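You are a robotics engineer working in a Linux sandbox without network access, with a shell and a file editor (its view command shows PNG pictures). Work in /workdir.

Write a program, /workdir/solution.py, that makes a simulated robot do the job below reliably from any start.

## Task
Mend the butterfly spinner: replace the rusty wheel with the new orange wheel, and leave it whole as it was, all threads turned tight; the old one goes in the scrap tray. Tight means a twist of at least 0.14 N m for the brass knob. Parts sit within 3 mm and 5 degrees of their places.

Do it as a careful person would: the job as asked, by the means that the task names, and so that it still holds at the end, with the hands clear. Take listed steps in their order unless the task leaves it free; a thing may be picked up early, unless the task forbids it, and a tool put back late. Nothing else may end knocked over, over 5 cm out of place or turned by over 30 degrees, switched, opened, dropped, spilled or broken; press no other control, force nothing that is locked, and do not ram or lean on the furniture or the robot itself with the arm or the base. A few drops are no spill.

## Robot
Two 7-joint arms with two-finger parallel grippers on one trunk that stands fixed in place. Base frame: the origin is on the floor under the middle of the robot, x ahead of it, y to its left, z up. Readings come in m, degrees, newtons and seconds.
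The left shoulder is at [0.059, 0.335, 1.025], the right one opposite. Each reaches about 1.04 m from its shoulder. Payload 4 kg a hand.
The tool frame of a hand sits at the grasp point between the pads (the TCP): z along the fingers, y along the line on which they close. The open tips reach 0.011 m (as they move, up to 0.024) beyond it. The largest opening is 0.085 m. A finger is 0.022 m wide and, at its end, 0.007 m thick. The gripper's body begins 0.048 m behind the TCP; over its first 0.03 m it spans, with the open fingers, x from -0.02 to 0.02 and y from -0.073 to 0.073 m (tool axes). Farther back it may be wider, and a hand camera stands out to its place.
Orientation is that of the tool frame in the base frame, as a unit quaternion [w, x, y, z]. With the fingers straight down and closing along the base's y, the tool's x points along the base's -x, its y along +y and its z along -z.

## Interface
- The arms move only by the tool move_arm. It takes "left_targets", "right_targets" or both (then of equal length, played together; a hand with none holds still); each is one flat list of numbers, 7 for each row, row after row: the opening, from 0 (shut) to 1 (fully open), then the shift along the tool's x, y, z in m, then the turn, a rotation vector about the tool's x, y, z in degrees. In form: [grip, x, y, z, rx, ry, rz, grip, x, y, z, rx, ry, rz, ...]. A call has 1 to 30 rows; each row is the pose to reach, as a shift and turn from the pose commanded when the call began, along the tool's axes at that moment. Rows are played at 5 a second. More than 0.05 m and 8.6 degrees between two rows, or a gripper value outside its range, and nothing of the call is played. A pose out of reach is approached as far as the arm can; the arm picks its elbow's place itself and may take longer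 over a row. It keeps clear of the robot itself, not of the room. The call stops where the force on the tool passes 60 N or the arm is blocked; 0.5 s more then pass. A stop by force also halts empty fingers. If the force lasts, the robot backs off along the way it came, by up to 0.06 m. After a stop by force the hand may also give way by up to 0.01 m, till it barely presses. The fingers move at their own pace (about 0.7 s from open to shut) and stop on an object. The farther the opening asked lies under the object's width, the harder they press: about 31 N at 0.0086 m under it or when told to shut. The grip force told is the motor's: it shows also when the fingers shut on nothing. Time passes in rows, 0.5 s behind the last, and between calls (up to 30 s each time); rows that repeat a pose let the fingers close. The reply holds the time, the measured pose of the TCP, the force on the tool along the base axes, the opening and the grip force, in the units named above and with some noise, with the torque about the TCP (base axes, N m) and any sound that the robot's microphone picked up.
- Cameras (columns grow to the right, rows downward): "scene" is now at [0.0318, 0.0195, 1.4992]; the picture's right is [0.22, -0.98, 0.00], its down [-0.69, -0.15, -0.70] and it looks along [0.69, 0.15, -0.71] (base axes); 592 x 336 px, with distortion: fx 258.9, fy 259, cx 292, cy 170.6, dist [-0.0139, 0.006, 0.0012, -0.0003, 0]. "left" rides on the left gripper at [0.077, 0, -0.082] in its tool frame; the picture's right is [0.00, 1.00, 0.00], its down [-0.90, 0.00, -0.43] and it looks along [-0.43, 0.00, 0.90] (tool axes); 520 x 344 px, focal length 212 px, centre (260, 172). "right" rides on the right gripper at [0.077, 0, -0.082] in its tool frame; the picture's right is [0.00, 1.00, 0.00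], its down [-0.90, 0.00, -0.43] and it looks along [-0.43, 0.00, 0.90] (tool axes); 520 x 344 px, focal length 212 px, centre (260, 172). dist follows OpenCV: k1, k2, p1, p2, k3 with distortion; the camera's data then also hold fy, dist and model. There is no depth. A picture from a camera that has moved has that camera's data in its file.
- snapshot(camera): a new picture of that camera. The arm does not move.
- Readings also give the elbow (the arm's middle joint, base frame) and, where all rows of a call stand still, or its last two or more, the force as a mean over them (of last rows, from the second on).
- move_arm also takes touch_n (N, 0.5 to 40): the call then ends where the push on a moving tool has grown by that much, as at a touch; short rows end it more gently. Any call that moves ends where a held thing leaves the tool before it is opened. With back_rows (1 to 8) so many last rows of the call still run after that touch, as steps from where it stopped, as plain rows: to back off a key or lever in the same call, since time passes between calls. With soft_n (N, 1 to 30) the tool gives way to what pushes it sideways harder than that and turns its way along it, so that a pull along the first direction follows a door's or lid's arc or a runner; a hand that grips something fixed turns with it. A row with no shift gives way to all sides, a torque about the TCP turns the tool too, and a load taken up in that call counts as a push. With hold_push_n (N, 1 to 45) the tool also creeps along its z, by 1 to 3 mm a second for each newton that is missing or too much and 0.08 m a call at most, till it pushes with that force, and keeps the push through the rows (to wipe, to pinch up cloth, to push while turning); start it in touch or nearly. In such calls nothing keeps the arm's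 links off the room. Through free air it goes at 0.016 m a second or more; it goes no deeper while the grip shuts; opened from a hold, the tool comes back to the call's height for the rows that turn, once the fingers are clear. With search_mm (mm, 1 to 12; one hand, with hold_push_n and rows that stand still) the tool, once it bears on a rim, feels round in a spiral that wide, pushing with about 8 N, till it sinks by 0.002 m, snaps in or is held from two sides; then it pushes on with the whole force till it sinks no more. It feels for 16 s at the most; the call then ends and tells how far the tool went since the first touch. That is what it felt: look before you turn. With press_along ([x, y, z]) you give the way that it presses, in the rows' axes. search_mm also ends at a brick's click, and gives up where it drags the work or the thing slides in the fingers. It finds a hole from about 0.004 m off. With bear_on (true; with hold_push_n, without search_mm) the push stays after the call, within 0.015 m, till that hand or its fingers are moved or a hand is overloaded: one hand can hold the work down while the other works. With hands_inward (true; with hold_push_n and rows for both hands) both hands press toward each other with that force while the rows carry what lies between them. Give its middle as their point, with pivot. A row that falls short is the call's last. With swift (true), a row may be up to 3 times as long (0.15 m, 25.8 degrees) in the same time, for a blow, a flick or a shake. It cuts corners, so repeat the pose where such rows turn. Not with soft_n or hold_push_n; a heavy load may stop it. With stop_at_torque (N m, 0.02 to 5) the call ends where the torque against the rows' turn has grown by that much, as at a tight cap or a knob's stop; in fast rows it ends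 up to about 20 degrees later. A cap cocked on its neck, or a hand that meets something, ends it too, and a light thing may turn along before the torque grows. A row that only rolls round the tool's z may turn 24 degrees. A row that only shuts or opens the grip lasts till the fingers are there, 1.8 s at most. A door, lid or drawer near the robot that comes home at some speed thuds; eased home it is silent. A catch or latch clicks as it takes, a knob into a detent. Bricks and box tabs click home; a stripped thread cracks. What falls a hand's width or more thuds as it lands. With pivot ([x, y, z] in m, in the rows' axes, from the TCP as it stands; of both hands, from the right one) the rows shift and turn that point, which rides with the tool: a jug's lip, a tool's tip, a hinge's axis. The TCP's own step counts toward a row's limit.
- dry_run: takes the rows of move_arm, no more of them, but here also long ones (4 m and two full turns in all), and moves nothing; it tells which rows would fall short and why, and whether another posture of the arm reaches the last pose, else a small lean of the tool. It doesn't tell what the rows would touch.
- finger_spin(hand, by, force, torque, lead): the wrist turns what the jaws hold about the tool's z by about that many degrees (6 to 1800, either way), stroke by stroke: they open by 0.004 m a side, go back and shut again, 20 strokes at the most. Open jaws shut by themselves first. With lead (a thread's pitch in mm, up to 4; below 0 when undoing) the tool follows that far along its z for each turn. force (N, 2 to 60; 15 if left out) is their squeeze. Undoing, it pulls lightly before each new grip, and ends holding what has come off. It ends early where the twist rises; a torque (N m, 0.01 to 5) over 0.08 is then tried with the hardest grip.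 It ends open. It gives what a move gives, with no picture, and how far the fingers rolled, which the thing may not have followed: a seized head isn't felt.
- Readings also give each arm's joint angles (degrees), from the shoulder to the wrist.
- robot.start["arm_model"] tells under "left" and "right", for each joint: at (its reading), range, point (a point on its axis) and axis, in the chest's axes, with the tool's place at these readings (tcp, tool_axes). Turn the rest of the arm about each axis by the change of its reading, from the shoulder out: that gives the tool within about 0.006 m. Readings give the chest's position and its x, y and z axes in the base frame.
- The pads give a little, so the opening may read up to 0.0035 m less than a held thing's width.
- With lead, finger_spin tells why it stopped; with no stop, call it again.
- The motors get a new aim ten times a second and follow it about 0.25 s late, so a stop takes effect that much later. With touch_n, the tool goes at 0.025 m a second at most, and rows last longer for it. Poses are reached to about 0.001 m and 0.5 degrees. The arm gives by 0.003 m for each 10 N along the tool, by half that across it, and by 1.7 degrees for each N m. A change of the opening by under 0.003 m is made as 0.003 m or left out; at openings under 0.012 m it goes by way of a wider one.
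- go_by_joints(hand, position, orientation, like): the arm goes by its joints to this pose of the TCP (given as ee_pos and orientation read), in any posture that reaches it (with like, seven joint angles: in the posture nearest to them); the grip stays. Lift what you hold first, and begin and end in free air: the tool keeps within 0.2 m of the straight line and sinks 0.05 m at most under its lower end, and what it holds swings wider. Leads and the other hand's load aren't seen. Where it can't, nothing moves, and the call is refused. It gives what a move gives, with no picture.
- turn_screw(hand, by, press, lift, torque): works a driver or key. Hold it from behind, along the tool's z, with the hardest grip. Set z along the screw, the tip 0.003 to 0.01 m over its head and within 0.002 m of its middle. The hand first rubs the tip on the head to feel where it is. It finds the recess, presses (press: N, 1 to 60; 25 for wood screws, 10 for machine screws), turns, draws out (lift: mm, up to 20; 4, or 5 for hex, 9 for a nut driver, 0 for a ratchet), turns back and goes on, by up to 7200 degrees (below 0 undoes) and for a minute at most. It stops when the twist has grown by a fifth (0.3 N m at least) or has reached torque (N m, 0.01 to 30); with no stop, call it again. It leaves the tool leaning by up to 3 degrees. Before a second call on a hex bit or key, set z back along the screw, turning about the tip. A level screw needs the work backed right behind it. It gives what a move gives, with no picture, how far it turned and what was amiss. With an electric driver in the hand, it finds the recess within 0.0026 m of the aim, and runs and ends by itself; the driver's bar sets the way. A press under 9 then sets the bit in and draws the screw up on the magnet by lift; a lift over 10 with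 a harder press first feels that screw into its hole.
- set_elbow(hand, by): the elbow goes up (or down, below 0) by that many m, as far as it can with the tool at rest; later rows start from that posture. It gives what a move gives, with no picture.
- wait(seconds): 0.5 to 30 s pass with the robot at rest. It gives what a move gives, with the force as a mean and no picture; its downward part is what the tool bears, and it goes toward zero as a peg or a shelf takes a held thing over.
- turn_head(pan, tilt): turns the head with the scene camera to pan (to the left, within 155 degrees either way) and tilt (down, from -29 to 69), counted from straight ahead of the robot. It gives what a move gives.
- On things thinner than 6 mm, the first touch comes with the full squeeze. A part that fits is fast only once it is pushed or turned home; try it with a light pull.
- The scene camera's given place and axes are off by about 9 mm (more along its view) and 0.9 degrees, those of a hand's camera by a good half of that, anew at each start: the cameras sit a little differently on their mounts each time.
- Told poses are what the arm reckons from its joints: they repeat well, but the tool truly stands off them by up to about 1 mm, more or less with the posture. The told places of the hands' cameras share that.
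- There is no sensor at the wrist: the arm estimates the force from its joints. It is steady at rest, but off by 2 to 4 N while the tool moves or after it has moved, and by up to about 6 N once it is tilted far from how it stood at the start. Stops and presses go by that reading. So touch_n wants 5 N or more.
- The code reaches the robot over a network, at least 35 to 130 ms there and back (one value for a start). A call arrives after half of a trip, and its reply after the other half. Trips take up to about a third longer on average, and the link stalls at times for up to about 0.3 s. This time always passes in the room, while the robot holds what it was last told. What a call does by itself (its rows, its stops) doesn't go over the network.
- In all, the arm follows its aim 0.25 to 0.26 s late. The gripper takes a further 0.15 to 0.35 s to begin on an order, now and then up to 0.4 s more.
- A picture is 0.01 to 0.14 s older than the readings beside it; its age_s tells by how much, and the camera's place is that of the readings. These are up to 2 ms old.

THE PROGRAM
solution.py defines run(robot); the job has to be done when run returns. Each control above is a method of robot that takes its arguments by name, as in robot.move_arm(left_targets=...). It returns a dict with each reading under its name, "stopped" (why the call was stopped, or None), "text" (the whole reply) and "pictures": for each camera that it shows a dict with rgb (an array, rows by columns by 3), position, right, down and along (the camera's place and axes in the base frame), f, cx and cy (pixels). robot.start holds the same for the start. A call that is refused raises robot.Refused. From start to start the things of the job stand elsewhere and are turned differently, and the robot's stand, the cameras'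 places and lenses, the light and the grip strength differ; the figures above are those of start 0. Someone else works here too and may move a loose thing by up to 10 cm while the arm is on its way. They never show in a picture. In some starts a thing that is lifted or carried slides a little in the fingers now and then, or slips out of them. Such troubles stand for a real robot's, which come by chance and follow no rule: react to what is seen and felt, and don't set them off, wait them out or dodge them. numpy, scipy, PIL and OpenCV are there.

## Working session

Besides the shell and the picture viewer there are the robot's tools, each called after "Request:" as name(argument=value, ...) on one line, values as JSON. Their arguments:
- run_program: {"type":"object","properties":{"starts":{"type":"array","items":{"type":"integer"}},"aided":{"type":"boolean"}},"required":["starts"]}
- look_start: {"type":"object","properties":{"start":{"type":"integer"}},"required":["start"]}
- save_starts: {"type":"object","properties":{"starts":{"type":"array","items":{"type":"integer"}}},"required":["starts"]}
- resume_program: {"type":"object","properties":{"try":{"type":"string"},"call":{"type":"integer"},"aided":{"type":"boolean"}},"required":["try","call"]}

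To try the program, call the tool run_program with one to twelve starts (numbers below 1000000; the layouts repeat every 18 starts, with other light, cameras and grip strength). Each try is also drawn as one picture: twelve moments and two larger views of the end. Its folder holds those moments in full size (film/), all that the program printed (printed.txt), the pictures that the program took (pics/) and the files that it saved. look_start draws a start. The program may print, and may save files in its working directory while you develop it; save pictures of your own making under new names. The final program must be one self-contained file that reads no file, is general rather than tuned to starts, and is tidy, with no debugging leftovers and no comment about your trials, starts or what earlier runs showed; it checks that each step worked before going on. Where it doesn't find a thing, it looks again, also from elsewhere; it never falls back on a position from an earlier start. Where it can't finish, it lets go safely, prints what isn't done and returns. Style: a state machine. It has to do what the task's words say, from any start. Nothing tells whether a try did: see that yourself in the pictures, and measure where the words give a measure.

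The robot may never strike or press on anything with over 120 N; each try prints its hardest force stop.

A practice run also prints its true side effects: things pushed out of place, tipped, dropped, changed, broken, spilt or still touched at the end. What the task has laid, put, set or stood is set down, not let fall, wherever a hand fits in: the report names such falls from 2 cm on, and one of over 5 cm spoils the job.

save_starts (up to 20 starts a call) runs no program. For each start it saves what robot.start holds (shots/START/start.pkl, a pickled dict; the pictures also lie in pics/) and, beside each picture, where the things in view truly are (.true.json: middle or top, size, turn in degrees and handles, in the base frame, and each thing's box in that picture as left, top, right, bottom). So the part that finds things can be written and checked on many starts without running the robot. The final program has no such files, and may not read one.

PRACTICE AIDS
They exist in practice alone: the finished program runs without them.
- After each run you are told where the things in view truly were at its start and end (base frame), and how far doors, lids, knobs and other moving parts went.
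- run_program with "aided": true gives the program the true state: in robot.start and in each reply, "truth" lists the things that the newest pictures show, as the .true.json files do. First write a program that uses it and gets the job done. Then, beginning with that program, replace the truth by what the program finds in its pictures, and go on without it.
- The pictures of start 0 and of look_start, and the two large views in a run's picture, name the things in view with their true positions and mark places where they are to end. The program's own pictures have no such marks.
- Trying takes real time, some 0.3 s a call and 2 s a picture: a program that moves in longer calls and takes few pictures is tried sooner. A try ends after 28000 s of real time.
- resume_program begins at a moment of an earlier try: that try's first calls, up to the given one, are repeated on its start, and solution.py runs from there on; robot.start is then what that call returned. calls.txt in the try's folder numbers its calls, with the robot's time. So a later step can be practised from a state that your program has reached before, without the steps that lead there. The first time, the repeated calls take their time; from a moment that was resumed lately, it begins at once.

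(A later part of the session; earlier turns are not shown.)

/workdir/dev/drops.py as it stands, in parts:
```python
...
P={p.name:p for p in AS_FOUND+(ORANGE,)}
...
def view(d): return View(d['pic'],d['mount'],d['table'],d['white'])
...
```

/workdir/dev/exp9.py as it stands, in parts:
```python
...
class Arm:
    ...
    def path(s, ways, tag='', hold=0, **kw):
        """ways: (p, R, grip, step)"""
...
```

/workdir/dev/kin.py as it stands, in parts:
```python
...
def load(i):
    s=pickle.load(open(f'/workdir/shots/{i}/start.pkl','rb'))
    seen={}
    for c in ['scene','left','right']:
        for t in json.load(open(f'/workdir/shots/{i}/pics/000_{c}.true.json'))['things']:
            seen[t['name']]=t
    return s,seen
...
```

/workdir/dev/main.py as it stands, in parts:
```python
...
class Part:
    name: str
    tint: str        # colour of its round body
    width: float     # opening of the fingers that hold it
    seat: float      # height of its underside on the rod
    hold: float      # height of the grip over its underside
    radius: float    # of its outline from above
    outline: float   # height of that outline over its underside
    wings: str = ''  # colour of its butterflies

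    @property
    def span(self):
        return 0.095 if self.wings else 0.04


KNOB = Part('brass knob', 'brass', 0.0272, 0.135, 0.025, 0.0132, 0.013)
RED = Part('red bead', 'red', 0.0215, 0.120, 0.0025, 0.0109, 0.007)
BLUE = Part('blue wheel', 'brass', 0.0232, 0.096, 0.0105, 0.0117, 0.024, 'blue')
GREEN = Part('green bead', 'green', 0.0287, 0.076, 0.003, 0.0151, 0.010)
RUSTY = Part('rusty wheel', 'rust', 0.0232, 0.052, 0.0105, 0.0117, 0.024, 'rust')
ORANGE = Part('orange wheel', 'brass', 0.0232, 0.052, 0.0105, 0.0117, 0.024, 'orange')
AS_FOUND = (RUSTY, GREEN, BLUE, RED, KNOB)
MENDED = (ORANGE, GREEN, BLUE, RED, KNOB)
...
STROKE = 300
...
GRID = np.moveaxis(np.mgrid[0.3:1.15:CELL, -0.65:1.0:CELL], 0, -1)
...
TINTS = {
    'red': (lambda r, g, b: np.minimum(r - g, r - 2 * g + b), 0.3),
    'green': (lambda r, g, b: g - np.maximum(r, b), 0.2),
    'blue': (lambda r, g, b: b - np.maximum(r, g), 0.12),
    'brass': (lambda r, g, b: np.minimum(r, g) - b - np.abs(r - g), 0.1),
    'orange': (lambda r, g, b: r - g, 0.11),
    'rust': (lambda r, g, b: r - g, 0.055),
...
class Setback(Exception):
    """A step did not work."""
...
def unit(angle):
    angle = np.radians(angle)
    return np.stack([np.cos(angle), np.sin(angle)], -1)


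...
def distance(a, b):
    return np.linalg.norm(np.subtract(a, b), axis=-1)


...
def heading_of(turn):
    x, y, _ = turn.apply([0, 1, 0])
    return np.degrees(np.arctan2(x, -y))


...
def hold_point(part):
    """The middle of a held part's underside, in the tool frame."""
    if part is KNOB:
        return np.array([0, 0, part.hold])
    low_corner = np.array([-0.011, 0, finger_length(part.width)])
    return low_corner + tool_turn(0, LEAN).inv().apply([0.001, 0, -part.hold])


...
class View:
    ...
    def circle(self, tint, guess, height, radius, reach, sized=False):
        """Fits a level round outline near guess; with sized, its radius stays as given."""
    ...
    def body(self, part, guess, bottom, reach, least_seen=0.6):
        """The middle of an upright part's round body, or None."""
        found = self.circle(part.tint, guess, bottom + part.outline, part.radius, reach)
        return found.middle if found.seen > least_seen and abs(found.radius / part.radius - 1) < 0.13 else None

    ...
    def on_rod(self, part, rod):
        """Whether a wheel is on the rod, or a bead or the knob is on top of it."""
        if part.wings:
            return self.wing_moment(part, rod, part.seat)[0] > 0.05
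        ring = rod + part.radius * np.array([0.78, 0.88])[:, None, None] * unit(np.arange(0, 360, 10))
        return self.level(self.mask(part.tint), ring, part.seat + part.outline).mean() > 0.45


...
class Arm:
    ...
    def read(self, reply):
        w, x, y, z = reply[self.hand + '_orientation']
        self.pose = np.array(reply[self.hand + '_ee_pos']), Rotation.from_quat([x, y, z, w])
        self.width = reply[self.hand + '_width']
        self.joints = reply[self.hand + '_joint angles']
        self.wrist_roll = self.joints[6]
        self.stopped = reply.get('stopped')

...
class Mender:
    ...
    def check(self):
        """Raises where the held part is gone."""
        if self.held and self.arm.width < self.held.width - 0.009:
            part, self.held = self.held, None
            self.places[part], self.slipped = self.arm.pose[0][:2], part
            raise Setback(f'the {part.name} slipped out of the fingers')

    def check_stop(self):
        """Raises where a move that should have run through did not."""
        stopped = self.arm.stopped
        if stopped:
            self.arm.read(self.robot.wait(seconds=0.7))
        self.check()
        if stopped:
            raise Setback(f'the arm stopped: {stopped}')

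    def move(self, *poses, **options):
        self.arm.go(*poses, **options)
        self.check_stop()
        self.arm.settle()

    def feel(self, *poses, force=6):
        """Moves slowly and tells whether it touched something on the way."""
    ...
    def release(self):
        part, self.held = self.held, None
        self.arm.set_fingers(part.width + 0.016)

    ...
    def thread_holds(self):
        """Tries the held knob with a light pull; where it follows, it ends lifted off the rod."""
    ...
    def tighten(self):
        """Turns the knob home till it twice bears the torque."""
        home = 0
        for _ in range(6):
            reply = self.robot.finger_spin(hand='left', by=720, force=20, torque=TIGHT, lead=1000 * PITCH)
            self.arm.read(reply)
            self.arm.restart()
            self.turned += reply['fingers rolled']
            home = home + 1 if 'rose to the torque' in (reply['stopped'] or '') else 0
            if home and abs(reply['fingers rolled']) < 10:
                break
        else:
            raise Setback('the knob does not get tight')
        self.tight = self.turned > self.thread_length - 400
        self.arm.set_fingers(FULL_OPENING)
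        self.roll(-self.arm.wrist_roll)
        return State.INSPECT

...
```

```bash
cd /workdir; cat dev/tail.py; cat dev/mock2.py; cat dev/drops.py; cat dev/t_body.py; cat dev/lg.sh; cat dev/show.py; ls runs | tail -40; nproc
```

```text
# ---- practice logging ----
import sys, pickle
_run = run
def run(robot):
    out = open('log.txt', 'w', buffering=1); views = []; last = {}
    def log(*a): print(*a, file=out)
    def rr(x, k=1, n=1): return np.round(np.array(x) * k, n).tolist()
    class Proxy:
        def __getattr__(s, name):
            f = getattr(robot, name)
            if name in ('start', 'Refused'): return f
            def g(**kw):
                rep = f(**kw); s.n = s.__dict__.get('n', 0) + 1
                if name == 'snapshot':
                    T = {t['name']: t for t in rep.get('truth', [])}
                    views.append(dict(tag=f'{s.n}', state=last.get('state'), pic=rep['pictures'][kw['camera']], p=M.arm.pose[0], R=M.arm.pose[1].as_matrix(), w=M.arm.width, truth=T, held=M.held and M.held.name, mount=M.mount, table=M.table, rod=M.rod, white=M.white))
                    pickle.dump(views, open('views.pkl', 'wb'))
                    ch = []
                    for n, t in T.items():
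                        key = (tuple(t.get('centre', ())), t.get('yaw'), t.get('tilt'))
                        if last.get(n) != key: ch.append(f"{''.join(w[:4] for w in n.split()[-2:])} {rr(key[0], 1000, 0)} {key[1]} {key[2]}".replace('.0', '')); last[n] = key
                    log(f'{s.n:4d}        pic', '; '.join(ch))
                else:
                    ex = [l for l in rep['text'].split('\n') if not l.startswith(('left_', 'right_', 'chest', 'head pan', 'time:', 'left joints allow', 'right joints allow', 'stopped'))]
                    o = {k: v for k, v in kw.items() if 'targets' not in k}
                    log(f"{s.n:4d} {rep['time']:6.1f} {name[:6]} p", rr(rep['left_ee_pos'], 1000), 'F', rep['left_wrist_force'], 'w', round(rep['left_width'] * 1000, 1), 'j', rr(rep['left_joint angles'], 1, 0).__repr__().replace('.0', ''), 'e', round(rep['left_elbow'][2], 2), o or '', (rep['stopped'] or '')[:130], [e[:170] for e in ex] or '')
                return rep
            return g
    M = Mender(Proxy())
    def spy(cls, name, show):
        f = getattr(cls, name)
        def g(s, *a, **k):
            r = f(s, *a, **k); log('            =', name, show(r, *a)); return r
        setattr(cls, name, g)
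    mm = lambda r, *a: (a[0].name if a and hasattr(a[0], 'name') else '', None if r is None else rr(r, 1000))
    for n in ('foot', 'body', 'find_wheel', 'find_small', 'find_tray'): spy(View, n, mm)
    spy(View, 'wheel_yaw', lambda r, p, *a: (p.name, round(float(r), 1)))
    spy(View, 'calibrate', lambda r, *a: r and (rr(r[0][:3], 1000), rr(np.degrees(r[0][3:]), 1, 2), rr(r[1], 1000), rr(r[2], 1000)))
    spy(Mender, 'headings', lambda r, *a: rr(r))
    for st in State:
        if st is not State.DONE:
            def wrapst(st=st, f=getattr(M, st.name.lower())):
                last['state'] = st.name; log('##', st.name, M.held and M.held.name or '')
                try: return f()
                except Exception as e: log('!!', repr(e)); raise
            setattr(M, st.name.lower(), wrapst)
    globals().get('experiment', Mender.run)(M) if 'experiment' not in globals() else experiment(M, log, views)
"""logic stand-in: kinematics without physics, vision answered from the state"""
import sys,os,pickle,numpy as np,types
from scipy.spatial.transform import Rotation as Rot
sys.path.insert(0,'/workdir/dev'); import kin
S=types.ModuleType('S'); sys.modules['S']=S
exec(compile(open('/workdir/dev/main.py').read()+open('/workdir/dev/tail.py').read(),'solution.py','exec'),S.__dict__)
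S.pickle=type('P',(),{'dump':staticmethod(lambda *a:None)})
class Refused(Exception): pass
Z=0.74
class Mock:
    Refused=Refused
    def __init__(s,i,seed=0,slip=0,shove=0):
        s.rng=np.random.default_rng(seed); s.slip=slip; s.shove=shove
        s.start,T=kin.load(i); s.st=dict(s.start); s.t=0; s.pic=s.start['pictures']['left']
        s.rod=np.array(T['cast iron spinner foot']['centre'][:2]); s.tray=np.array([0.748,-0.2]); y=T['cast iron spinner foot']['yaw']
        s.P={p:dict(xy=s.rod.copy(),z=p.seat,yaw=y+60*(p is S.BLUE),rod=True) for p in S.AS_FOUND}
        s.P[S.ORANGE]=dict(xy=np.array(T['new orange wheel']['centre'][:2]),z=0,yaw=T['new orange wheel']['yaw'],rod=False)
        s.thread=2150; s.held=None; s.w=0.085; s.j7=s.start['left_joint angles'][6]
        q=s.st['left_orientation']; s.R=Rot.from_quat([*q[1:],q[0]]); s.p=np.array(s.st['left_ee_pos']); s.ap=s.p.copy()
    def rep(s,stopped=None):
        q=s.R.as_quat(); r=dict(s.st); r.update(time=round(s.t,1),stopped=stopped,text='',left_ee_pos=s.p.tolist(),left_orientation=[q[3],*q[:3]],left_width=s.w)
        r['left_joint angles']=[0]*6+[s.j7]; r['left_elbow']=[0,0,1]; return r
    def snapshot(s,camera):
        pic=dict(s.pic); ax=s.R.apply([[0,1,0],[-0.9027,0,-0.4303],[-0.4303,0,0.9027]])
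        pic.update(position=s.p+s.R.apply(S.CAMERA),right=ax[0],down=ax[1],along=ax[2])
        r=s.rep(); r['pictures']={camera:pic}; return r
    def go_by_joints(s,hand,position,orientation,like):
        s.p=np.array(position); s.ap=s.p.copy(); s.R=Rot.from_quat([*orientation[1:],orientation[0]]); s.j7=10; return s.rep()
    def wait(s,**k): s.t+=k['seconds']; return s.rep()
    def finger_spin(s,by,**k):
        d=min(by,2150-s.thread); s.thread+=d; s.P[S.KNOB]['z']=0.141-0.006*s.thread/2150; s.held=None; s.w=0.041; s.t+=12+d/12
        r=s.rep('the twist at the wrist rose to the torque asked for' if d<by else None); r['fingers rolled']=d+1; return r
    def under(s,part): return s.p+s.R.apply(S.hold_point(part))-[0,0,Z]
    def move_arm(s,left_targets=None,right_targets=None,swift=False,touch_n=None,**k):
        rows=np.array(left_targets or right_targets).reshape(-1,7); assert 1<=len(rows)<=30,len(rows)
        last=np.zeros(7)
        for i,r in enumerate(rows):
            assert 0<=r[0]<=1
            d=np.linalg.norm(r[1:4]-last[1:4]); rv=(Rot.from_rotvec(last[4:],degrees=True).inv()*Rot.from_rotvec(r[4:],degrees=True)).as_rotvec(degrees=True); a=np.linalg.norm(rv)
            ok=(d<=0.05 and a<=8.6) or (swift and d<=0.15 and a<=25.8) or (d<=0.0007 and a<=24 and np.abs(rv[:2]).max()<0.01)
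            assert ok,(i,d,rv); last=r
        s.t+=0.5
        if left_targets is None: return s.rep()
        p0,R0=s.ap.copy(),s.R
        for r in rows:
            s.t+=0.25; R=R0*Rot.from_rotvec(r[4:],degrees=True); dh=S.wrap(S.heading_of(R)-S.heading_of(s.R)); s.j7-=dh; s.R=R; s.ap=p0+R0.apply(r[1:4]); s.p=s.ap.copy()
            if s.held and r[0]*0.085>s.held.width:
                P=s.P[s.held]; low=(0.141-0.006*s.thread/2150 if s.held is S.KNOB else s.held.seat) if P['rod'] else 0
                if P['z']-low>0.012: print('   LET FALL',s.held.name,P['z']-low)
                P['z']=low; s.held=None
            if not s.held:
                s.w=r[0]*0.085
                for part,P in s.P.items():
                    if s.w<part.width and np.linalg.norm(s.under(part)-[*P['xy'],P['z']])<0.006: s.held=part; s.w=part.width
            if s.held:
                P=s.P[s.held]; u=s.under(s.held); P['yaw']+=dh
                if s.held is S.KNOB and P['rod'] and (s.thread>0 or u[2]<0.1415):
                    s.thread=max(0,s.thread-dh)
                    if s.thread>2150: s.thread=2150; s.ap=s.p.copy(); return s.rep('torque')
                    if s.thread>0:
                        z=0.141-0.006*s.thread/2150; P['z']=z
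                        if 'grip' not in P: P['grip']=u[2]-z
                        s.p[2]+=z+P['grip']-u[2]
                        if touch_n and abs(s.p[2]-s.ap[2])>0.003: s.ap=s.p.copy(); return s.rep('touch')
                        continue
                P['rod']=np.linalg.norm(u[:2]-s.rod)<0.003 and u[2]<0.146
                low=(0.141 if s.held is S.KNOB else s.held.seat) if P['rod'] else 0
                P['xy'],P['z']=(s.rod.copy() if P['rod'] else u[:2]),max(u[2],low)
                if u[2]<low-0.0005:
                    s.p[2]+=low-u[2]
                    if touch_n: s.ap=s.p.copy(); return s.rep('touch')
                    if u[2]<low-0.005: print('   RAM',s.held.name,low-u[2])
                if u[2]>low+0.01 and s.rng.random()<s.slip:
                    print('   (slip)',s.held.name); P['z']=low; P['xy']=P['xy']+(0 if P['rod'] else s.rng.normal(0,0.02,2)); s.held=None; s.w=0; s.ap=s.p.copy(); return s.rep('left the tool')
            else:
                s.P[S.KNOB].pop('grip',None)
                if s.rng.random()<s.shove:
                    part=list(s.P)[s.rng.integers(6)]
                    if not s.P[part]['rod'] and part is not S.RUSTY: print('   (shove)',part.name); s.P[part]['xy']=s.P[part]['xy']+0.07*S.unit(s.rng.uniform(0,360))
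        return s.rep()
m=None
def cell(allowed,xy): return allowed[tuple(np.rint((xy-S.GRID[0,0])/S.CELL).astype(int))]
V=S.View
V.table_colour=lambda s:np.array([180.,170,150])
V.bare_table=lambda s:(S.GRID[...,0]>0.5)&(S.GRID[...,0]<0.9)&(S.GRID[...,1]<0.8)&(S.distance(S.GRID,m.rod)>0.09)&(S.distance(S.GRID,m.tray)>0.16)
V.foot=lambda s,g,reach=0.006:m.rod.copy() if np.abs(g-m.rod).max()<reach+0.002 else None
V.body=lambda s,p,g,b,reach,least_seen=0:m.P[p]['xy'].copy() if np.abs(g-m.P[p]['xy']).max()<reach else None
V.calibrate=lambda s,im,pose,g:(np.zeros(6),m.rod.copy(),Z)
V.find_wheel=lambda s,p,b,allowed:m.P[p]['xy']+0.003 if cell(allowed,m.P[p]['xy']) else None
V.find_small=lambda s,p,allowed:m.P[p]['xy']+0.002 if cell(allowed,m.P[p]['xy']) else None
V.find_tray=lambda s,allowed:m.tray.copy() if cell(allowed,m.tray) else None
V.wheel_yaw=lambda s,p,mid,b:S.wrap(m.P[p]['yaw'],120)
V.on_rod=lambda s,p,rod:m.P[p]['rod']
if __name__=='__main__':
    os.chdir('/workdir/tmp'); slip,shove=float(sys.argv[1]),float(sys.argv[2]); keep={c:dict(c.__dict__) for c in (S.View,S.Mender)}
    for i in sys.argv[3:]:
        for c,d in keep.items():
            for k,v in d.items():
                if callable(v): setattr(c,k,v)
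        m=Mock(int(i),int(i),slip,shove); S.run(m)
        print(i,round(m.t),'thread',m.thread,[(p.name[:4],P['rod']) for p,P in m.P.items()],np.round(m.P[S.RUSTY]['xy']-m.tray,3))
import sys; sys.path.insert(0,'/workdir/dev')
import pickle,numpy as np,glob,re
from main import *
P={p.name:p for p in AS_FOUND+(ORANGE,)}
def drops(pat='014_*'):
    out=[]
    for r in sorted(glob.glob('/workdir/runs/'+pat)):
        vs={d['tag']:d for d in pickle.load(open(f'{r}/views.pkl','rb'))}; L=open(f'{r}/log.txt').read().split('\n'); T={}
        for i,l in enumerate(L):
            if not l.startswith('DROP'): continue
            part=P[' '.join(l.split()[1:3])]; tags=[L[i-1].split()[0]]
            for m in L[i+1:]:
                if m.startswith('##'): break
                if ' pic' in m: tags.append(m.split()[0])
            name={'orange wheel':'new orange wheel'}.get(part.name,part.name)
            t=[vs[k]['truth'][name] for k in tags if name in vs[k]['truth']]
            out.append(dict(run=r[-3:],part=part,views=[vs[k] for k in tags],truth=t[-1] if t else None))
    return out
def view(d): return View(d['pic'],d['mount'],d['table'],d['white'])
if __name__=='__main__':
    ims=[]
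    for x in drops():
        t=x['truth']
        if not t or len(x['views'])<4 or (t['tilt'] in (0,180) and not (x['part'].wings and t['tilt'])): continue
        d=x['views'][-1]; V=view(d); c=V.project(np.array(t['centre'])).astype(int); h=60 if x['part'].wings else 30
        im=cv2.resize(cv2.getRectSubPix(d['pic']['rgb'][:,:,::-1].copy(),(2*h,2*h),(float(c[0]),float(c[1]))),(256,256),interpolation=cv2.INTER_CUBIC)
        cv2.putText(im,f"{x['run']} {d['tag']} t{t['tilt']} z{t['centre'][2]-.74:.3f}",(3,15),0,0.5,(0,0,255),1); ims.append(im)
    while len(ims)%5: ims.append(ims[0]*0)
    cv2.imwrite('/workdir/tmp/a.png',np.vstack([np.hstack(ims[k:k+5]) for k in range(0,len(ims),5)]))
    print(drops()[0]['truth'])
import sys; sys.path.insert(0,'/workdir/dev')
import main
from drops import *
from t_hand import hub
main.TINTS['gold']=(lambda r,g,b:(np.minimum(r,g)-b)/(r+g+b+0.25)*2,0.1)
main.TINTS['gold2']=(lambda r,g,b:(0.5*(r+g)-b)/(r+g+b+0.25)*2,0.1)
res={}
for r in sorted(glob.glob('runs/012_*')+glob.glob('runs/014_*')):
    if r.endswith('012_start75'): continue
    for d in pickle.load(open(f'{r}/views.pkl','rb')):
        if d['state'] not in('FETCH','THREAD'): continue
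        V=view(d)
        for name,t in d['truth'].items():
            part=P.get(name.replace('new ',''))
            if part is None or part is RUSTY or t['tilt']>3: continue
            c=hub(t)
            if distance(c,V.position[:2])>0.07: continue
            if d['held']:
                if d['held']!=part.name: continue
                h=(d['p']+Rotation.from_matrix(d['R']).apply(hold_point(part)))[2]-d['table']; kind='hand'
            elif t['centre'][2]>0.76: continue
            else: h=0; kind='close' if V.position[2]<0.95 else 'high'
            for tint in ([part.tint,'dark','gold','gold2'] if part.tint=='brass' else [part.tint,'dark']):
                f=V.circle(tint,c+0.003,h+part.outline,part.radius,0.01)
                res.setdefault(('hub' if part.wings else part.name,kind,tint),[]).append([f.seen,f.radius/part.radius,*((f.middle-c)*1e3)])
for k in sorted(res):
    a=np.array(res[k]); print(k,len(a),'seen',np.percentile(a[:,0],[0,10,50]).round(2),'r',np.percentile(a[:,1],[0,50,100]).round(2),'err',np.percentile(np.hypot(a[:,2],a[:,3]),[50,90,100]).round(1))
#!/bin/bash
# lg.sh run from to
awk -v a=${2:-0} -v b=${3:-9999} '$1 ~ /^[0-9]+$/ {n=$1} n>=a && n<=b' runs/$1/log.txt | grep -v "^\['stopped" | sed "s/move_a p//; s/stopped in row//; s/; the commanded pose.*//; s/(left hand): the force on the tool changed by as much as was asked/TOUCH/; s/, /,/g; s/{'touch_n': \([0-9]*\)}/t\1/; s/  */ /g" | cut -c1-${4:-190}
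import sys,pickle,cv2,numpy as np
# usage: show.py run out scale crop(x0,y0,x1,y1|all) cols tags...
run,out,sc,crop,cols=sys.argv[1:6]; sc=float(sc); cols=int(cols)
v=pickle.load(open(f'/workdir/runs/{run}/views.pkl','rb'))
tags=sys.argv[6:] or [d['tag'] for d in v]
ims=[]
for t in tags:
    for d in v:
        if d['tag']==t:
            im=d['pic']['rgb'][:,:,::-1]
            if crop!='all':
                x0,y0,x1,y1=map(int,crop.split(',')); im=im[y0:y1,x0:x1]
            if d['pic']['down'][0]>0 and d['pic']['down'][2]>0: im=im[::-1,::-1]
            im=cv2.resize(np.ascontiguousarray(im),None,fx=sc,fy=sc,interpolation=cv2.INTER_CUBIC)
            cv2.putText(im,t,(5,20),0,0.6,(0,0,255),2); ims.append(im)
while len(ims)%cols: ims.append(ims[0]*0)
cv2.imwrite(f'/workdir/tmp/{out}.png',np.vstack([np.hstack(ims[k:k+cols]) for k in range(0,len(ims),cols)]))
007_start29
007_start30
007_start32
007_start35
008_start43
008_start47
008_start48
008_start50
009_start43
009_start47
009_start48
009_start50
010_start61
010_start65
010_start66
010_start68
011_start72
011_start75
011_start79
011_start85
012_start72
012_start75
012_start79
012_start85
013_start100
013_start105
013_start75
013_start85
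013_start90
013_start92
013_start94
013_start98
014_start108
014_start110
014_start112
014_start115
014_start117
014_start119
014_start122
014_start125
2
```

```bash
cd /workdir; python3 dev/t_body.py; cat dev/t_hand.py; cat dev/exp_drop.py; python3 dev/drops.py
```

```text
('brass knob', 'close', 'brass') 3 seen [0.73 0.77 0.92] r [1.01 1.01 1.01] err [1.  1.6 1.8]
('brass knob', 'close', 'dark') 3 seen [0.83 0.85 0.9 ] r [1.04 1.04 1.05] err [1.  1.5 1.6]
('brass knob', 'close', 'gold') 3 seen [0.89 0.9  0.93] r [1.03 1.03 1.04] err [1.  1.6 1.7]
('brass knob', 'close', 'gold2') 3 seen [0.89 0.9  0.92] r [1.03 1.03 1.04] err [1.  1.6 1.7]
('brass knob', 'high', 'brass') 4 seen [0.86 0.87 0.94] r [1.01 1.02 1.04] err [1.1 1.4 1.5]
('brass knob', 'high', 'dark') 4 seen [0.97 0.97 0.99] r [1.06 1.07 1.08] err [1.  1.4 1.4]
('brass knob', 'high', 'gold') 4 seen [0.97 0.97 0.99] r [1.03 1.04 1.06] err [1.  1.4 1.4]
('brass knob', 'high', 'gold2') 4 seen [0.97 0.97 0.99] r [1.03 1.04 1.06] err [1.  1.4 1.4]
('green bead', 'close', 'dark') 5 seen [1. 1. 1.] r [0.98 0.98 1.  ] err [0.8 0.9 0.9]
('green bead', 'close', 'green') 5 seen [1. 1. 1.] r [1. 1. 1.] err [0.7 0.9 0.9]
('green bead', 'hand', 'dark') 7 seen [0.82 0.82 0.84] r [0.98 0.99 0.99] err [0.9 1.1 1.3]
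('green bead', 'hand', 'green') 7 seen [0.67 0.67 0.73] r [1.   1.   1.01] err [0.9 1.1 1.3]
('green bead', 'high', 'dark') 5 seen [0.97 0.97 1.  ] r [0.98 0.99 1.  ] err [0.8 1.3 1.4]
('green bead', 'high', 'green') 5 seen [1. 1. 1.] r [0.99 0.99 0.99] err [0.7 1.  1.2]
('hub', 'close', 'brass') 15 seen [0.63 0.66 0.77] r [0.99 1.   1.01] err [1.9 2.9 3. ]
('hub', 'close', 'dark') 15 seen [0.73 0.78 0.88] r [0.93 0.96 0.97] err [2.1 2.8 3.3]
('hub', 'close', 'gold') 15 seen [0.84 0.9  0.97] r [0.94 0.95 0.96] err [2.  2.8 3.1]
('hub', 'close', 'gold2') 15 seen [0.87 0.9  0.97] r [0.94 0.95 0.96] err [2.  2.8 3.2]
('hub', 'hand', 'brass') 11 seen [0.39 0.4  0.44] r [1.   1.03 1.05] err [1.8 2.1 2.1]
('hub', 'hand', 'dark') 11 seen [0.58 0.66 0.74] r [0.96 0.96 0.97] err [2.4 2.8 2.8]
('hub', 'hand', 'gold') 11 seen [0.4  0.52 0.76] r [0.94 0.95 1.02] err [2.  2.6 2.6]
('hub', 'hand', 'gold2') 11 seen [0.72 0.72 0.83] r [0.94 0.95 0.97] err [2.3 2.7 2.7]
('hub', 'high', 'brass') 17 seen [0.53 0.72 0.88] r [0.96 0.98 1.  ] err [2.3 3.3 3.4]
('hub', 'high', 'dark') 17 seen [0.66 0.72 0.83] r [0.9  0.96 1.03] err [2.  3.1 3.6]
('hub', 'high', 'gold') 17 seen [0.78 0.82 0.92] r [0.87 0.95 1.01] err [2.1 3.  3.2]
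('hub', 'high', 'gold2') 17 seen [0.8  0.83 0.92] r [0.87 0.95 1.01] err [2.1 3.  3.1]
('red bead', 'close', 'dark') 4 seen [1. 1. 1.] r [0.97 0.98 0.98] err [1.  1.3 1.3]
('red bead', 'close', 'red') 4 seen [1. 1. 1.] r [0.98 0.99 1.  ] err [1.  1.3 1.3]
('red bead', 'hand', 'dark') 7 seen [0.87 0.89 0.93] r [0.97 0.98 0.98] err [1.  1.2 1.4]
('red bead', 'hand', 'red') 7 seen [0.6  0.62 0.64] r [1.   1.01 1.01] err [1.  1.1 1.3]
('red bead', 'high', 'dark') 4 seen [1. 1. 1.] r [0.98 0.98 0.99] err [0.6 1.2 1.4]
('red bead', 'high', 'red') 4 seen [1. 1. 1.] r [0.96 0.96 0.98] err [0.7 1.3 1.4]
import sys; sys.path.insert(0,'/workdir/dev')
import pickle,numpy as np,glob
from main import *
P={p.name:p for p in AS_FOUND+(ORANGE,)}
def hub(t):
    off={'new orange wheel':[0.0165,-0.002],'rusty wheel':[0.0165,-0.002],'blue wheel':[0.0149,-0.0014]}.get(t['name'],[0,0])
    a=np.radians(t['yaw']); return np.array(t['centre'][:2])-np.array([[np.cos(a),-np.sin(a)],[np.sin(a),np.cos(a)]])@off
if __name__=='__main__':
  for r in sorted(sum([glob.glob('runs/'+a) for a in sys.argv[1:]],[])):
    print(r)
    for d in pickle.load(open(f'{r}/views.pkl','rb')):
        if d['state']!='THREAD': continue
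        part=P[d['held']]; V=View(d['pic'],d['mount'],d['table'],d['white']); R=Rotation.from_matrix(d['R'])
        pt=d['p']+R.apply(hold_point(part)); e=pt[:2]; h=pt[2]-d['table']; hd=heading_of(R); A=np.array([unit(hd),unit(hd+90)])
        t=d['truth'].get({'orange wheel':'new orange wheel'}.get(part.name,part.name))
        c1=V.circle(part.tint,e,h+part.outline,part.radius,0.008,unit(hd)); c2=V.circle(part.tint,e,h+part.outline,part.radius,0.008)
        f=lambda c:f'{np.round(A@(c.middle-e)*1e3,1)} r{c.radius/part.radius:.2f} s{c.seen:.2f}'
        print('  ',d['tag'],part.name[:5],'true',t and np.round(A@(hub(t)-e)*1e3,1),'line',f(c1),'free',f(c2))


def experiment(M, log, views):
    rng = np.random.default_rng(int(M.robot.start['left_ee_pos'][0] * 1e4))
    names = {ORANGE: 'new orange wheel'}
    def where(part):
        for v in views[::-1][:2]:
            t = v['truth'].get(names.get(part, part.name))
            if t: return t
    def drop():
        part = M.held; place = M.tray if part is RUSTY else M.parking_place(part); h = easy_heading(M.rod)
        way = unit(rng.uniform(60, 120) * (-1 if part is RUSTY else 1)); r = rng.choice([0.02, 0.035, 0.05, 0.07, 0.1, 0.16]); inward = rng.random() < 0.5
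        a = M.rod + way * (r + 0.1 if inward else max(r - 0.1, 0)); step = 0.045 if inward or r > 0.09 else r / 2.2
        M.carry(a, h); d = M.arm.aim[1].inv().apply(at(way * (-1 if inward else 1), 0)); n = 4; k0 = 1
        ds = [min(k * step, r + 0.1) if inward else k * step for k in range(1, n + 1)]
        M.arm.play([row(0 if k < k0 else part.width + 0.008, d * x) for k, x in enumerate(ds)] + [row(part.width + 0.008, d * ds[-1])] * 5)
        M.held = None; at_xy = M.rod + way * r; k0 = (r, inward)
        M.look_from(at_xy - [0.1, 0], SURVEY_HEIGHT, 0, 25)
        t = where(part); log('DROP', part.name, k0, n, np.round(at_xy - M.rod, 3), t and (np.round(np.array(t['centre']) - at(M.rod, 0.74), 3), t['yaw'], t['tilt']))
        M.places[part] = at_xy
        if t and t['centre'][2] > 0.7:
            c = M.places[part] = np.array(t['centre'][:2]); hd = easy_heading(c)
            if distance(c, SHOULDER[:2]) < 0.85:
                for off in (-0.05, 0.05, 0): M.look_from(c + off * unit(hd + 90), LOOK_HEIGHT, hd)
                if distance(c, M.rod) > 0.2 and c[0] < 0.85: M.look_from(c, 0.2, hd); M.move(M.arm.raised(0.12))
            if distance(c, M.rod) < 0.03 and t['centre'][2] > 0.79: return False
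        return True
    M.survey(); M.gauge(); M.unscrew()
    for k in range(5):
        if not drop(): return
        if k < 4:
            M.inspect(); M.take()
    M.wanted = ORANGE; M.fetch(); drop()
{'name': 'brass knob', 'centre': [0.768, 0.197, 0.779], 'size': [0.028, 0.028, 0.034], 'yaw': 104.0, 'tilt': 19, 'foot_top_z': [0.758, 0.8]}
```

View /workdir/start0/pics/000_scene.png

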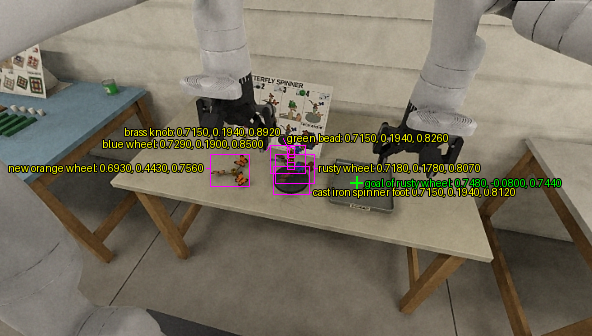

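View /workdir/tmp/a.png

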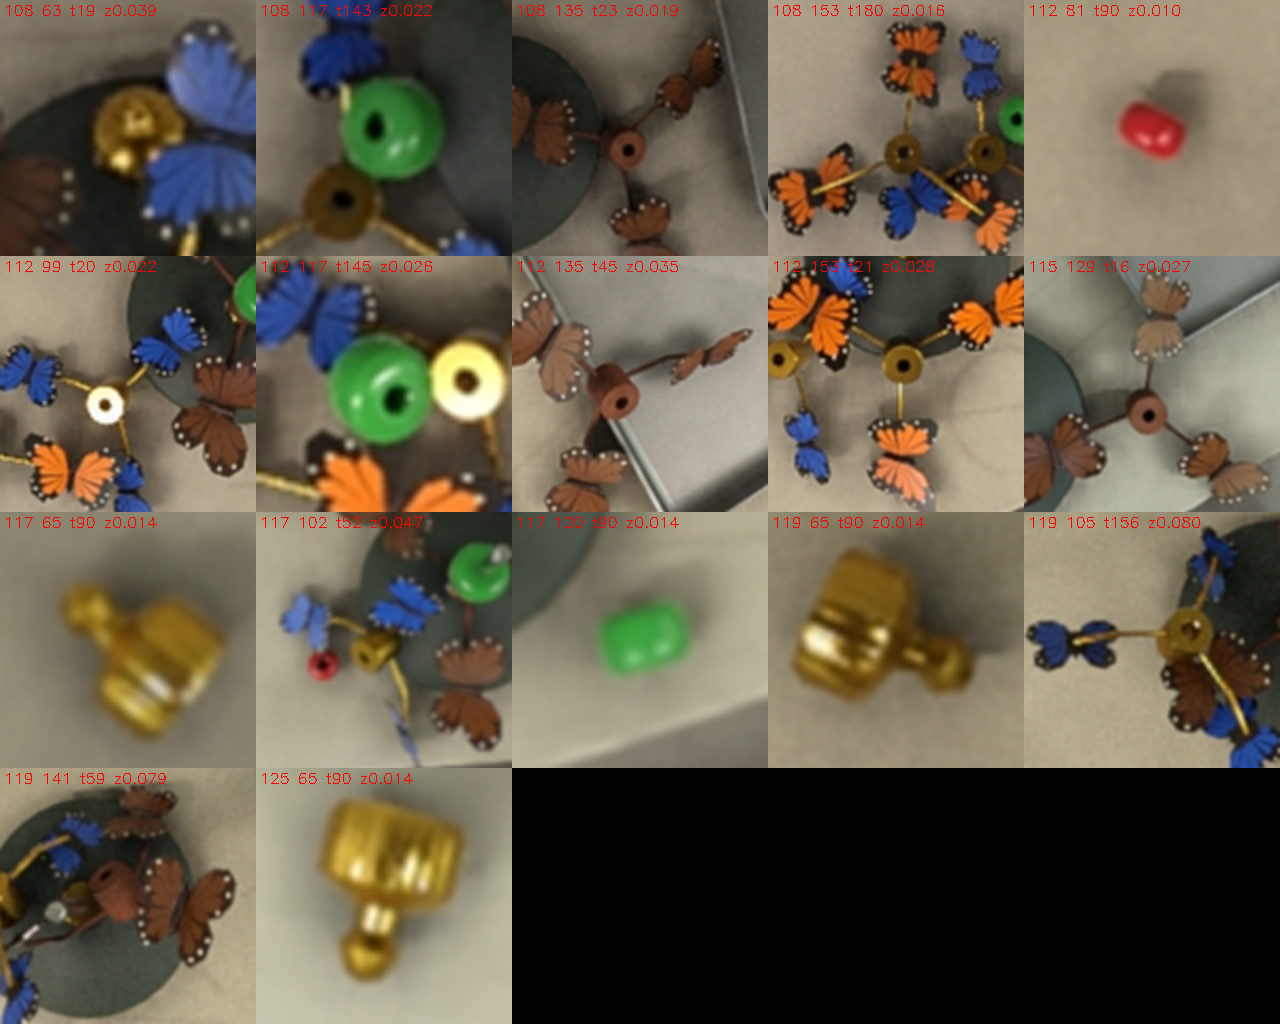

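```bash
cd /workdir; grep -h DROP runs/014_*/log.txt | sed 's/np.float64//g; s/array//g' | cut -c1-150; ls runs/012_start75; cat runs/012_start75/printed.txt | head -30
```

```text
DROP brass knob ((0.02), False) 4 [0.007 0.019] (([0.053, 0.004, 0.039]), 104.0, 19)
DROP red bead ((0.1), True) 4 [0.025 0.097] (([ 0.138, -0.05 ,  0.007]), 19.0, 180)
DROP blue wheel ((0.1), False) 4 [-0.044  0.09 ] (([-0.029,  0.092,  0.014]), 4.0, 0)
DROP green bead ((0.035), True) 4 [-0.002  0.035] (([-0.02 ,  0.079,  0.022]), -46.0, 143)
DROP rusty wheel ((0.05), False) 4 [-0.001 -0.05 ] (([-0.01 , -0.096,  0.019]), -55.0, 23)
DROP orange wheel ((0.05), False) 4 [0.008 0.049] (([-0.039,  0.159,  0.016]), 5.0, 180)
DROP brass knob ((0.07), False) 4 [0.021 0.067] (([0.058, 0.133, 0.017]), -11.0, 0)
DROP red bead ((0.16), True) 4 [0.059 0.149] (([0.029, 0.172, 0.007]), 128.0, 180)
DROP blue wheel ((0.1), False) 4 [0.031 0.095] (([0.04 , 0.114, 0.014]), -64.0, 0)
DROP green bead ((0.035), True) 4 [-0.003  0.035] (([ 0.   , -0.   ,  0.086]), -111.0, 0)
DROP brass knob ((0.05), False) 4 [0.021 0.045] (([0.201, 0.198, 0.017]), -105.0, 0)
DROP red bead ((0.1), False) 4 [0.027 0.096] (([0.14 , 0.123, 0.01 ]), 57.0, 90)
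DROP blue wheel ((0.05), False) 4 [-0.002  0.05 ] (([-0.028,  0.078,  0.022]), -62.0, 20)
DROP green bead ((0.035), True) 4 [-0.003  0.035] (([-0.033,  0.12 ,  0.026]), -15.0, 145)
DROP rusty wheel ((0.16), True) 4 [ 0.026 -0.158] (([ 0.007, -0.187,  0.035]), -97.0, 45)
DROP orange wheel ((0.035), False) 4 [-0.001  0.035] (([-0.078,  0.036,  0.028]), 159.0, 21)
DROP brass knob ((0.02), True) 4 [-0.    0.02] (([0.275, 0.057, 0.014]), -155.0, 90)
DROP red bead ((0.07), True) 4 [0.012 0.069] (([0.04 , 0.192, 0.007]), -45.0, 0)
DROP blue wheel ((0.02), False) 4 [-0.006  0.019] (([-0.023,  0.086,  0.014]), -3.0, 0)
DROP green bead ((0.05), True) 4 [0.002 0.05 ] (([-0.081,  0.095,  0.01 ]), 136.0, 0)
DROP rusty wheel ((0.1), True) 4 [-0.017 -0.098] (([-0.032, -0.113,  0.027]), -39.0, 16)
DROP orange wheel ((0.16), True) 4 [-0.077  0.14 ] (([ 0.007, -0.219, -0.724]), -23.0, 0)
DROP brass knob ((0.02), True) 4 [-0.001  0.02 ] (([ 0.223, -0.16 ,  0.014]), -51.0, 90)
DROP red bead ((0.05), True) 4 [-0.021  0.045] (([-0.045,  0.096,  0.007]), 151.0, 180)
DROP blue wheel ((0.035), True) 4 [-0.013  0.033] (([-0.032,  0.053,  0.047]), -47.0, 52)
DROP green bead ((0.02), False) 4 [0.001 0.02 ] (([-0.085, -0.059,  0.014]), 87.0, 90)
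DROP rusty wheel ((0.05), True) 4 [-0.011 -0.049] (([-0.049, -0.102,  0.015]), -109.0, 0)
DROP brass knob ((0.02), False) 4 [0.001 0.02 ] (([0.106, 0.175, 0.014]), 166.0, 90)
DROP red bead ((0.02), True) 4 [0.001 0.02 ] (([0.051, 0.23 , 0.007]), -30.0, 0)
DROP blue wheel ((0.02), False) 4 [-0.009  0.018] (([-0.012,  0.085,  0.08 ]), 92.0, 156)
DROP green bead ((0.16), True) 4 [0.033 0.157] (([0.04 , 0.126, 0.01 ]), -164.0, 0)
DROP rusty wheel ((0.035), False) 4 [ 0.014 -0.032] (([ 0.001, -0.027,  0.079]), -119.0, 59)
DROP brass knob ((0.07), True) 4 [0.008 0.07 ] (([ 0.229, -0.046,  0.014]), -42.0, 90)
DROP red bead ((0.07), False) 4 [0.032 0.062] (([0.093, 0.223, 0.007]), 0.0, 0)
DROP blue wheel ((0.05), False) 4 [-0.025  0.044] (([-0.043,  0.09 ,  0.014]), -1.0, 0)
DROP green bead ((0.05), False) 4 [0.017 0.047] (([-0.001, -0.   ,  0.086]), -41.0, 0)
DROP brass knob ((0.05), True) 4 [-0.011  0.049] (([0.095, 0.207, 0.014]), -102.0, 90)
DROP red bead ((0.035), False) 4 [-0.008  0.034] (([0.225, 0.183, 0.007]), -66.0, 0)
calls.txt
film
film.png
log.txt
pics
printed.txt
solution.py
views.pkl
THREAD: the orange wheel does not go on the rod
FETCH: the orange wheel does not stand where it was seen
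FETCH: the orange wheel does not stand where it was seen
FETCH: the orange wheel does not stand where it was seen
FETCH: the orange wheel does not stand where it was seen
FETCH: the orange wheel does not stand where it was seen
FETCH: the orange wheel does not stand where it was seen
FETCH: the orange wheel does not stand where it was seen
THREAD: the orange wheel does not go on the rod
THREAD: the orange wheel does not go on the rod
THREAD: the orange wheel does not go on the rod
THREAD: the orange wheel does not go on the rod
THREAD: the orange wheel does not go on the rod
THREAD: the orange wheel does not go on the rod
THREAD: the orange wheel does not go on the rod
THREAD: the orange wheel does not go on the rod
THREAD: the orange wheel does not go on the rod
THREAD: the orange wheel does not go on the rod
THREAD: the orange wheel slipped out of the fingers
FETCH: the arm stopped: stopped in row 7 (left hand): the force on the tool passed its limit at 60 N (the readings are from after the stop); the commanded pose is now the measured one
FETCH: the orange wheel does not stand where it was seen
Not done: the orange wheel is not on the rod; the green bead is not on the rod; the blue wheel is not on the rod; the red bead is not on the rod; the brass knob is not on the rod; the knob is not tight.
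```

```bash
cd /workdir; cat > dev/t_off.py <<'E'
import sys; sys.path.insert(0,'/workdir/dev')
import main
from drops import *
main.TINTS['gold2']=(lambda r,g,b:(0.5*(r+g)-b)/(r+g+b+0.25)*2,0.1)
on={}; meas={}
for r in sorted(glob.glob('runs/01[1234]_*')):
    if r.endswith('012_start75'): continue
    try: vs=pickle.load(open(f'{r}/views.pkl','rb'))
    except: continue
    for d in vs:
        T=d['truth']; f=T.get('cast iron spinner foot')
        for n in ('new orange wheel','blue wheel','rusty wheel'):
            t=T.get(n)
            if not t or t['tilt']>3: continue
            a=np.radians(t['yaw']); Rm=np.array([[np.cos(a),-np.sin(a)],[np.sin(a),np.cos(a)]])
            if f and distance(t['centre'][:2],f['centre'][:2])<0.025 and 0.79<t['centre'][2]<0.86:
                on.setdefault(n,{})[(r,t['yaw'])]=Rm.T@(np.array(t['centre'][:2])-f['centre'][:2])*1e3
for n in on: a=np.array(list(on[n].values())); print(n,len(a),a.mean(0).round(2),a.std(0).round(2))
off={n:np.mean(list(on[n].values()),0)/1e3 for n in on}
res={}
for r in sorted(glob.glob('runs/012_*')+glob.glob('runs/014_*')):
    if r.endswith('012_start75'): continue
    for d in pickle.load(open(f'{r}/views.pkl','rb')):
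        if d['state'] not in('FETCH','THREAD'): continue
        V=view(d); hd=heading_of(Rotation.from_matrix(d['R'])); A=np.array([unit(hd),unit(hd+90)])
        for name,t in d['truth'].items():
            part=P.get(name.replace('new ',''))
            if part is None or part is RUSTY or t['tilt']>3: continue
            a=np.radians(t['yaw']); Rm=np.array([[np.cos(a),-np.sin(a)],[np.sin(a),np.cos(a)]])
            c=np.array(t['centre'][:2])-Rm@off.get(name,[0,0])
            if distance(c,V.position[:2])>0.07: continue
            if d['held']:
                if d['held']!=part.name: continue
                h=(d['p']+Rotation.from_matrix(d['R']).apply(hold_point(part)))[2]-d['table']; kind='hand'
            elif t['centre'][2]>0.76: continue
            else: h=0; kind='close' if V.position[2]<0.95 else 'high'
            for tint in ([part.tint,'gold2'] if part.tint=='brass' else [part.tint]):
                f=V.circle(tint,c+0.003,h+part.outline,part.radius,0.01)
                res.setdefault((part.name,kind,tint),[]).append([*(A@(f.middle-c)*1e3)])
for k in sorted(res):
    a=np.array(res[k]); print(k,len(a),a.mean(0).round(2),a.std(0).round(2))
E
python3 dev/t_off.py
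```

```text
blue wheel 35 [14.96 -1.34] [0.43 0.46]
rusty wheel 41 [16.81 -1.84] [0.47 0.35]
new orange wheel 6 [15.02 -3.36] [0.59 0.64]
('blue wheel', 'close', 'brass') 4 [ 0.2  -0.61] [0.95 0.62]
('blue wheel', 'close', 'gold2') 4 [ 0.2  -0.48] [0.9  0.64]
('blue wheel', 'hand', 'brass') 4 [ 0.65 -0.18] [0.61 0.47]
('blue wheel', 'hand', 'gold2') 4 [ 0.34 -0.52] [0.89 0.19]
('blue wheel', 'high', 'brass') 6 [-0.07 -0.95] [0.88 1.06]
('blue wheel', 'high', 'gold2') 6 [-0.08 -1.02] [0.79 1.13]
('brass knob', 'close', 'brass') 3 [ 0.36 -0.65] [0.77 0.55]
('brass knob', 'close', 'gold2') 3 [ 0.31 -0.69] [0.76 0.53]
('brass knob', 'high', 'brass') 4 [ 0.24 -0.23] [0.93 0.56]
('brass knob', 'high', 'gold2') 4 [ 0.04 -0.1 ] [0.94 0.55]
('green bead', 'close', 'green') 5 [ 0.02 -0.28] [0.51 0.43]
('green bead', 'hand', 'green') 7 [ 0.19 -0.55] [0.54 0.47]
('green bead', 'high', 'green') 5 [0.45 0.02] [0.54 0.34]
('orange wheel', 'close', 'brass') 11 [-0.13 -0.78] [0.47 0.58]
('orange wheel', 'close', 'gold2') 11 [-0.09 -0.77] [0.43 0.64]
('orange wheel', 'hand', 'brass') 7 [ 0.36 -0.69] [0.2  0.55]
('orange wheel', 'hand', 'gold2') 7 [-0.25 -0.7 ] [0.22 0.56]
('orange wheel', 'high', 'brass') 11 [-0.53 -0.13] [0.51 0.88]
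('orange wheel', 'high', 'gold2') 11 [-0.04 -0.17] [0.57 0.91]
('red bead', 'close', 'red') 4 [-0.05 -0.29] [0.86 0.42]
('red bead', 'hand', 'red') 7 [-0.1  -0.47] [0.7  0.34]
('red bead', 'high', 'red') 4 [0.14 0.26] [0.78 0.33]
```

```bash
cd /workdir; cp dev/main.py dev/main_v2.py; python3 - <<'E'
s=open('dev/main.py').read()
def rep(a,b,n=1):
    global s
    assert s.count(a)==n,(a,s.count(a)); s=s.replace(a,b)
rep("""    tint: str        # colour of its round body
""","""    tint: str        # colour of its round body
    edge: str        # colour measure that shows that body's outline best
""")
rep("""KNOB = Part('brass knob', 'brass', 0.0272, 0.135, 0.025, 0.0132, 0.013)
RED = Part('red bead', 'red', 0.0215, 0.120, 0.0025, 0.0109, 0.007)
BLUE = Part('blue wheel', 'brass', 0.0232, 0.096, 0.0105, 0.0117, 0.024, 'blue')
GREEN = Part('green bead', 'green', 0.0287, 0.076, 0.003, 0.0151, 0.010)
RUSTY = Part('rusty wheel', 'rust', 0.0232, 0.052, 0.0105, 0.0117, 0.024, 'rust')
ORANGE = Part('orange wheel', 'brass', 0.0232, 0.052, 0.0105, 0.0117, 0.024, 'orange')
""","""KNOB = Part('brass knob', 'brass', 'gold', 0.0272, 0.135, 0.025, 0.0134, 0.013)
RED = Part('red bead', 'red', 'red', 0.0215, 0.120, 0.0025, 0.0109, 0.007)
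BLUE = Part('blue wheel', 'gold', 'gold', 0.0232, 0.096, 0.0105, 0.0112, 0.024, 'blue')
GREEN = Part('green bead', 'green', 'green', 0.0287, 0.076, 0.003, 0.0151, 0.010)
RUSTY = Part('rusty wheel', 'rust', 'rust', 0.0232, 0.052, 0.0105, 0.0115, 0.024, 'rust')
ORANGE = Part('orange wheel', 'gold', 'gold', 0.0232, 0.052, 0.0105, 0.0112, 0.024, 'orange')
""")
rep("""    'orange': (lambda""","""    'gold': (lambda r, g, b: (r + g - 2 * b) / (r + g + b + 0.25), 0.3),
    'orange': (lambda""")
rep("found = self.circle(part.tint, guess, bottom + part.outline","found = self.circle(part.edge, guess, bottom + part.outline")
rep("""        self.check()
        if self.arm.stopped or not self.thread_holds():
            raise Setback('the thread of the knob did not catch')
        self.release()
        self.stack.append(KNOB)
        self.turned = STROKE
""","""        self.check()
        jammed = self.arm.stopped
        if not self.thread_holds():
            raise Setback('the thread of the knob did not catch')
        self.release()
        self.stack.append(KNOB)
        if jammed:
            raise Setback('the knob jams at the start of its thread')
        self.turned = STROKE
""")
rep("""        home = 0
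        for _ in range(6):""","""        for _ in range(6):""")
rep("""            home = home + 1 if 'rose to the torque' in (reply['stopped'] or '') else 0
            if home and abs(reply['fingers rolled']) < 10:""","""            if 'rose to the torque' in (reply['stopped'] or '') and abs(reply['fingers rolled']) < 10:""")
rep('''"""Turns the knob home till it twice bears the torque."""''','''"""Turns the knob home, till it bears the torque without giving way."""''')
rep("""        if part.wings:
            allowed &= distance(GRID, self.rod) > 0.1
            if part is ORANGE:""","""        if part.wings:
            if RUSTY in self.stack or ORANGE in self.stack:
                allowed &= distance(GRID, self.rod) > 0.05
            if part is ORANGE:""")
open('dev/main.py','w').write(s)
E
python3 dev/mock2.py 0 0 3 5; cat dev/main.py dev/tail.py > solution.py
```

```text
The spinner is mended.
3 375 thread 2150.0 [('rust', np.False_), ('gree', np.True_), ('blue', np.True_), ('red ', np.True_), ('bras', np.True_), ('oran', np.True_)] [0. 0.]
The spinner is mended.
5 381 thread 2150.0 [('rust', np.False_), ('gree', np.True_), ('blue', np.True_), ('red ', np.True_), ('bras', np.True_), ('oran', np.True_)] [0. 0.]
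```

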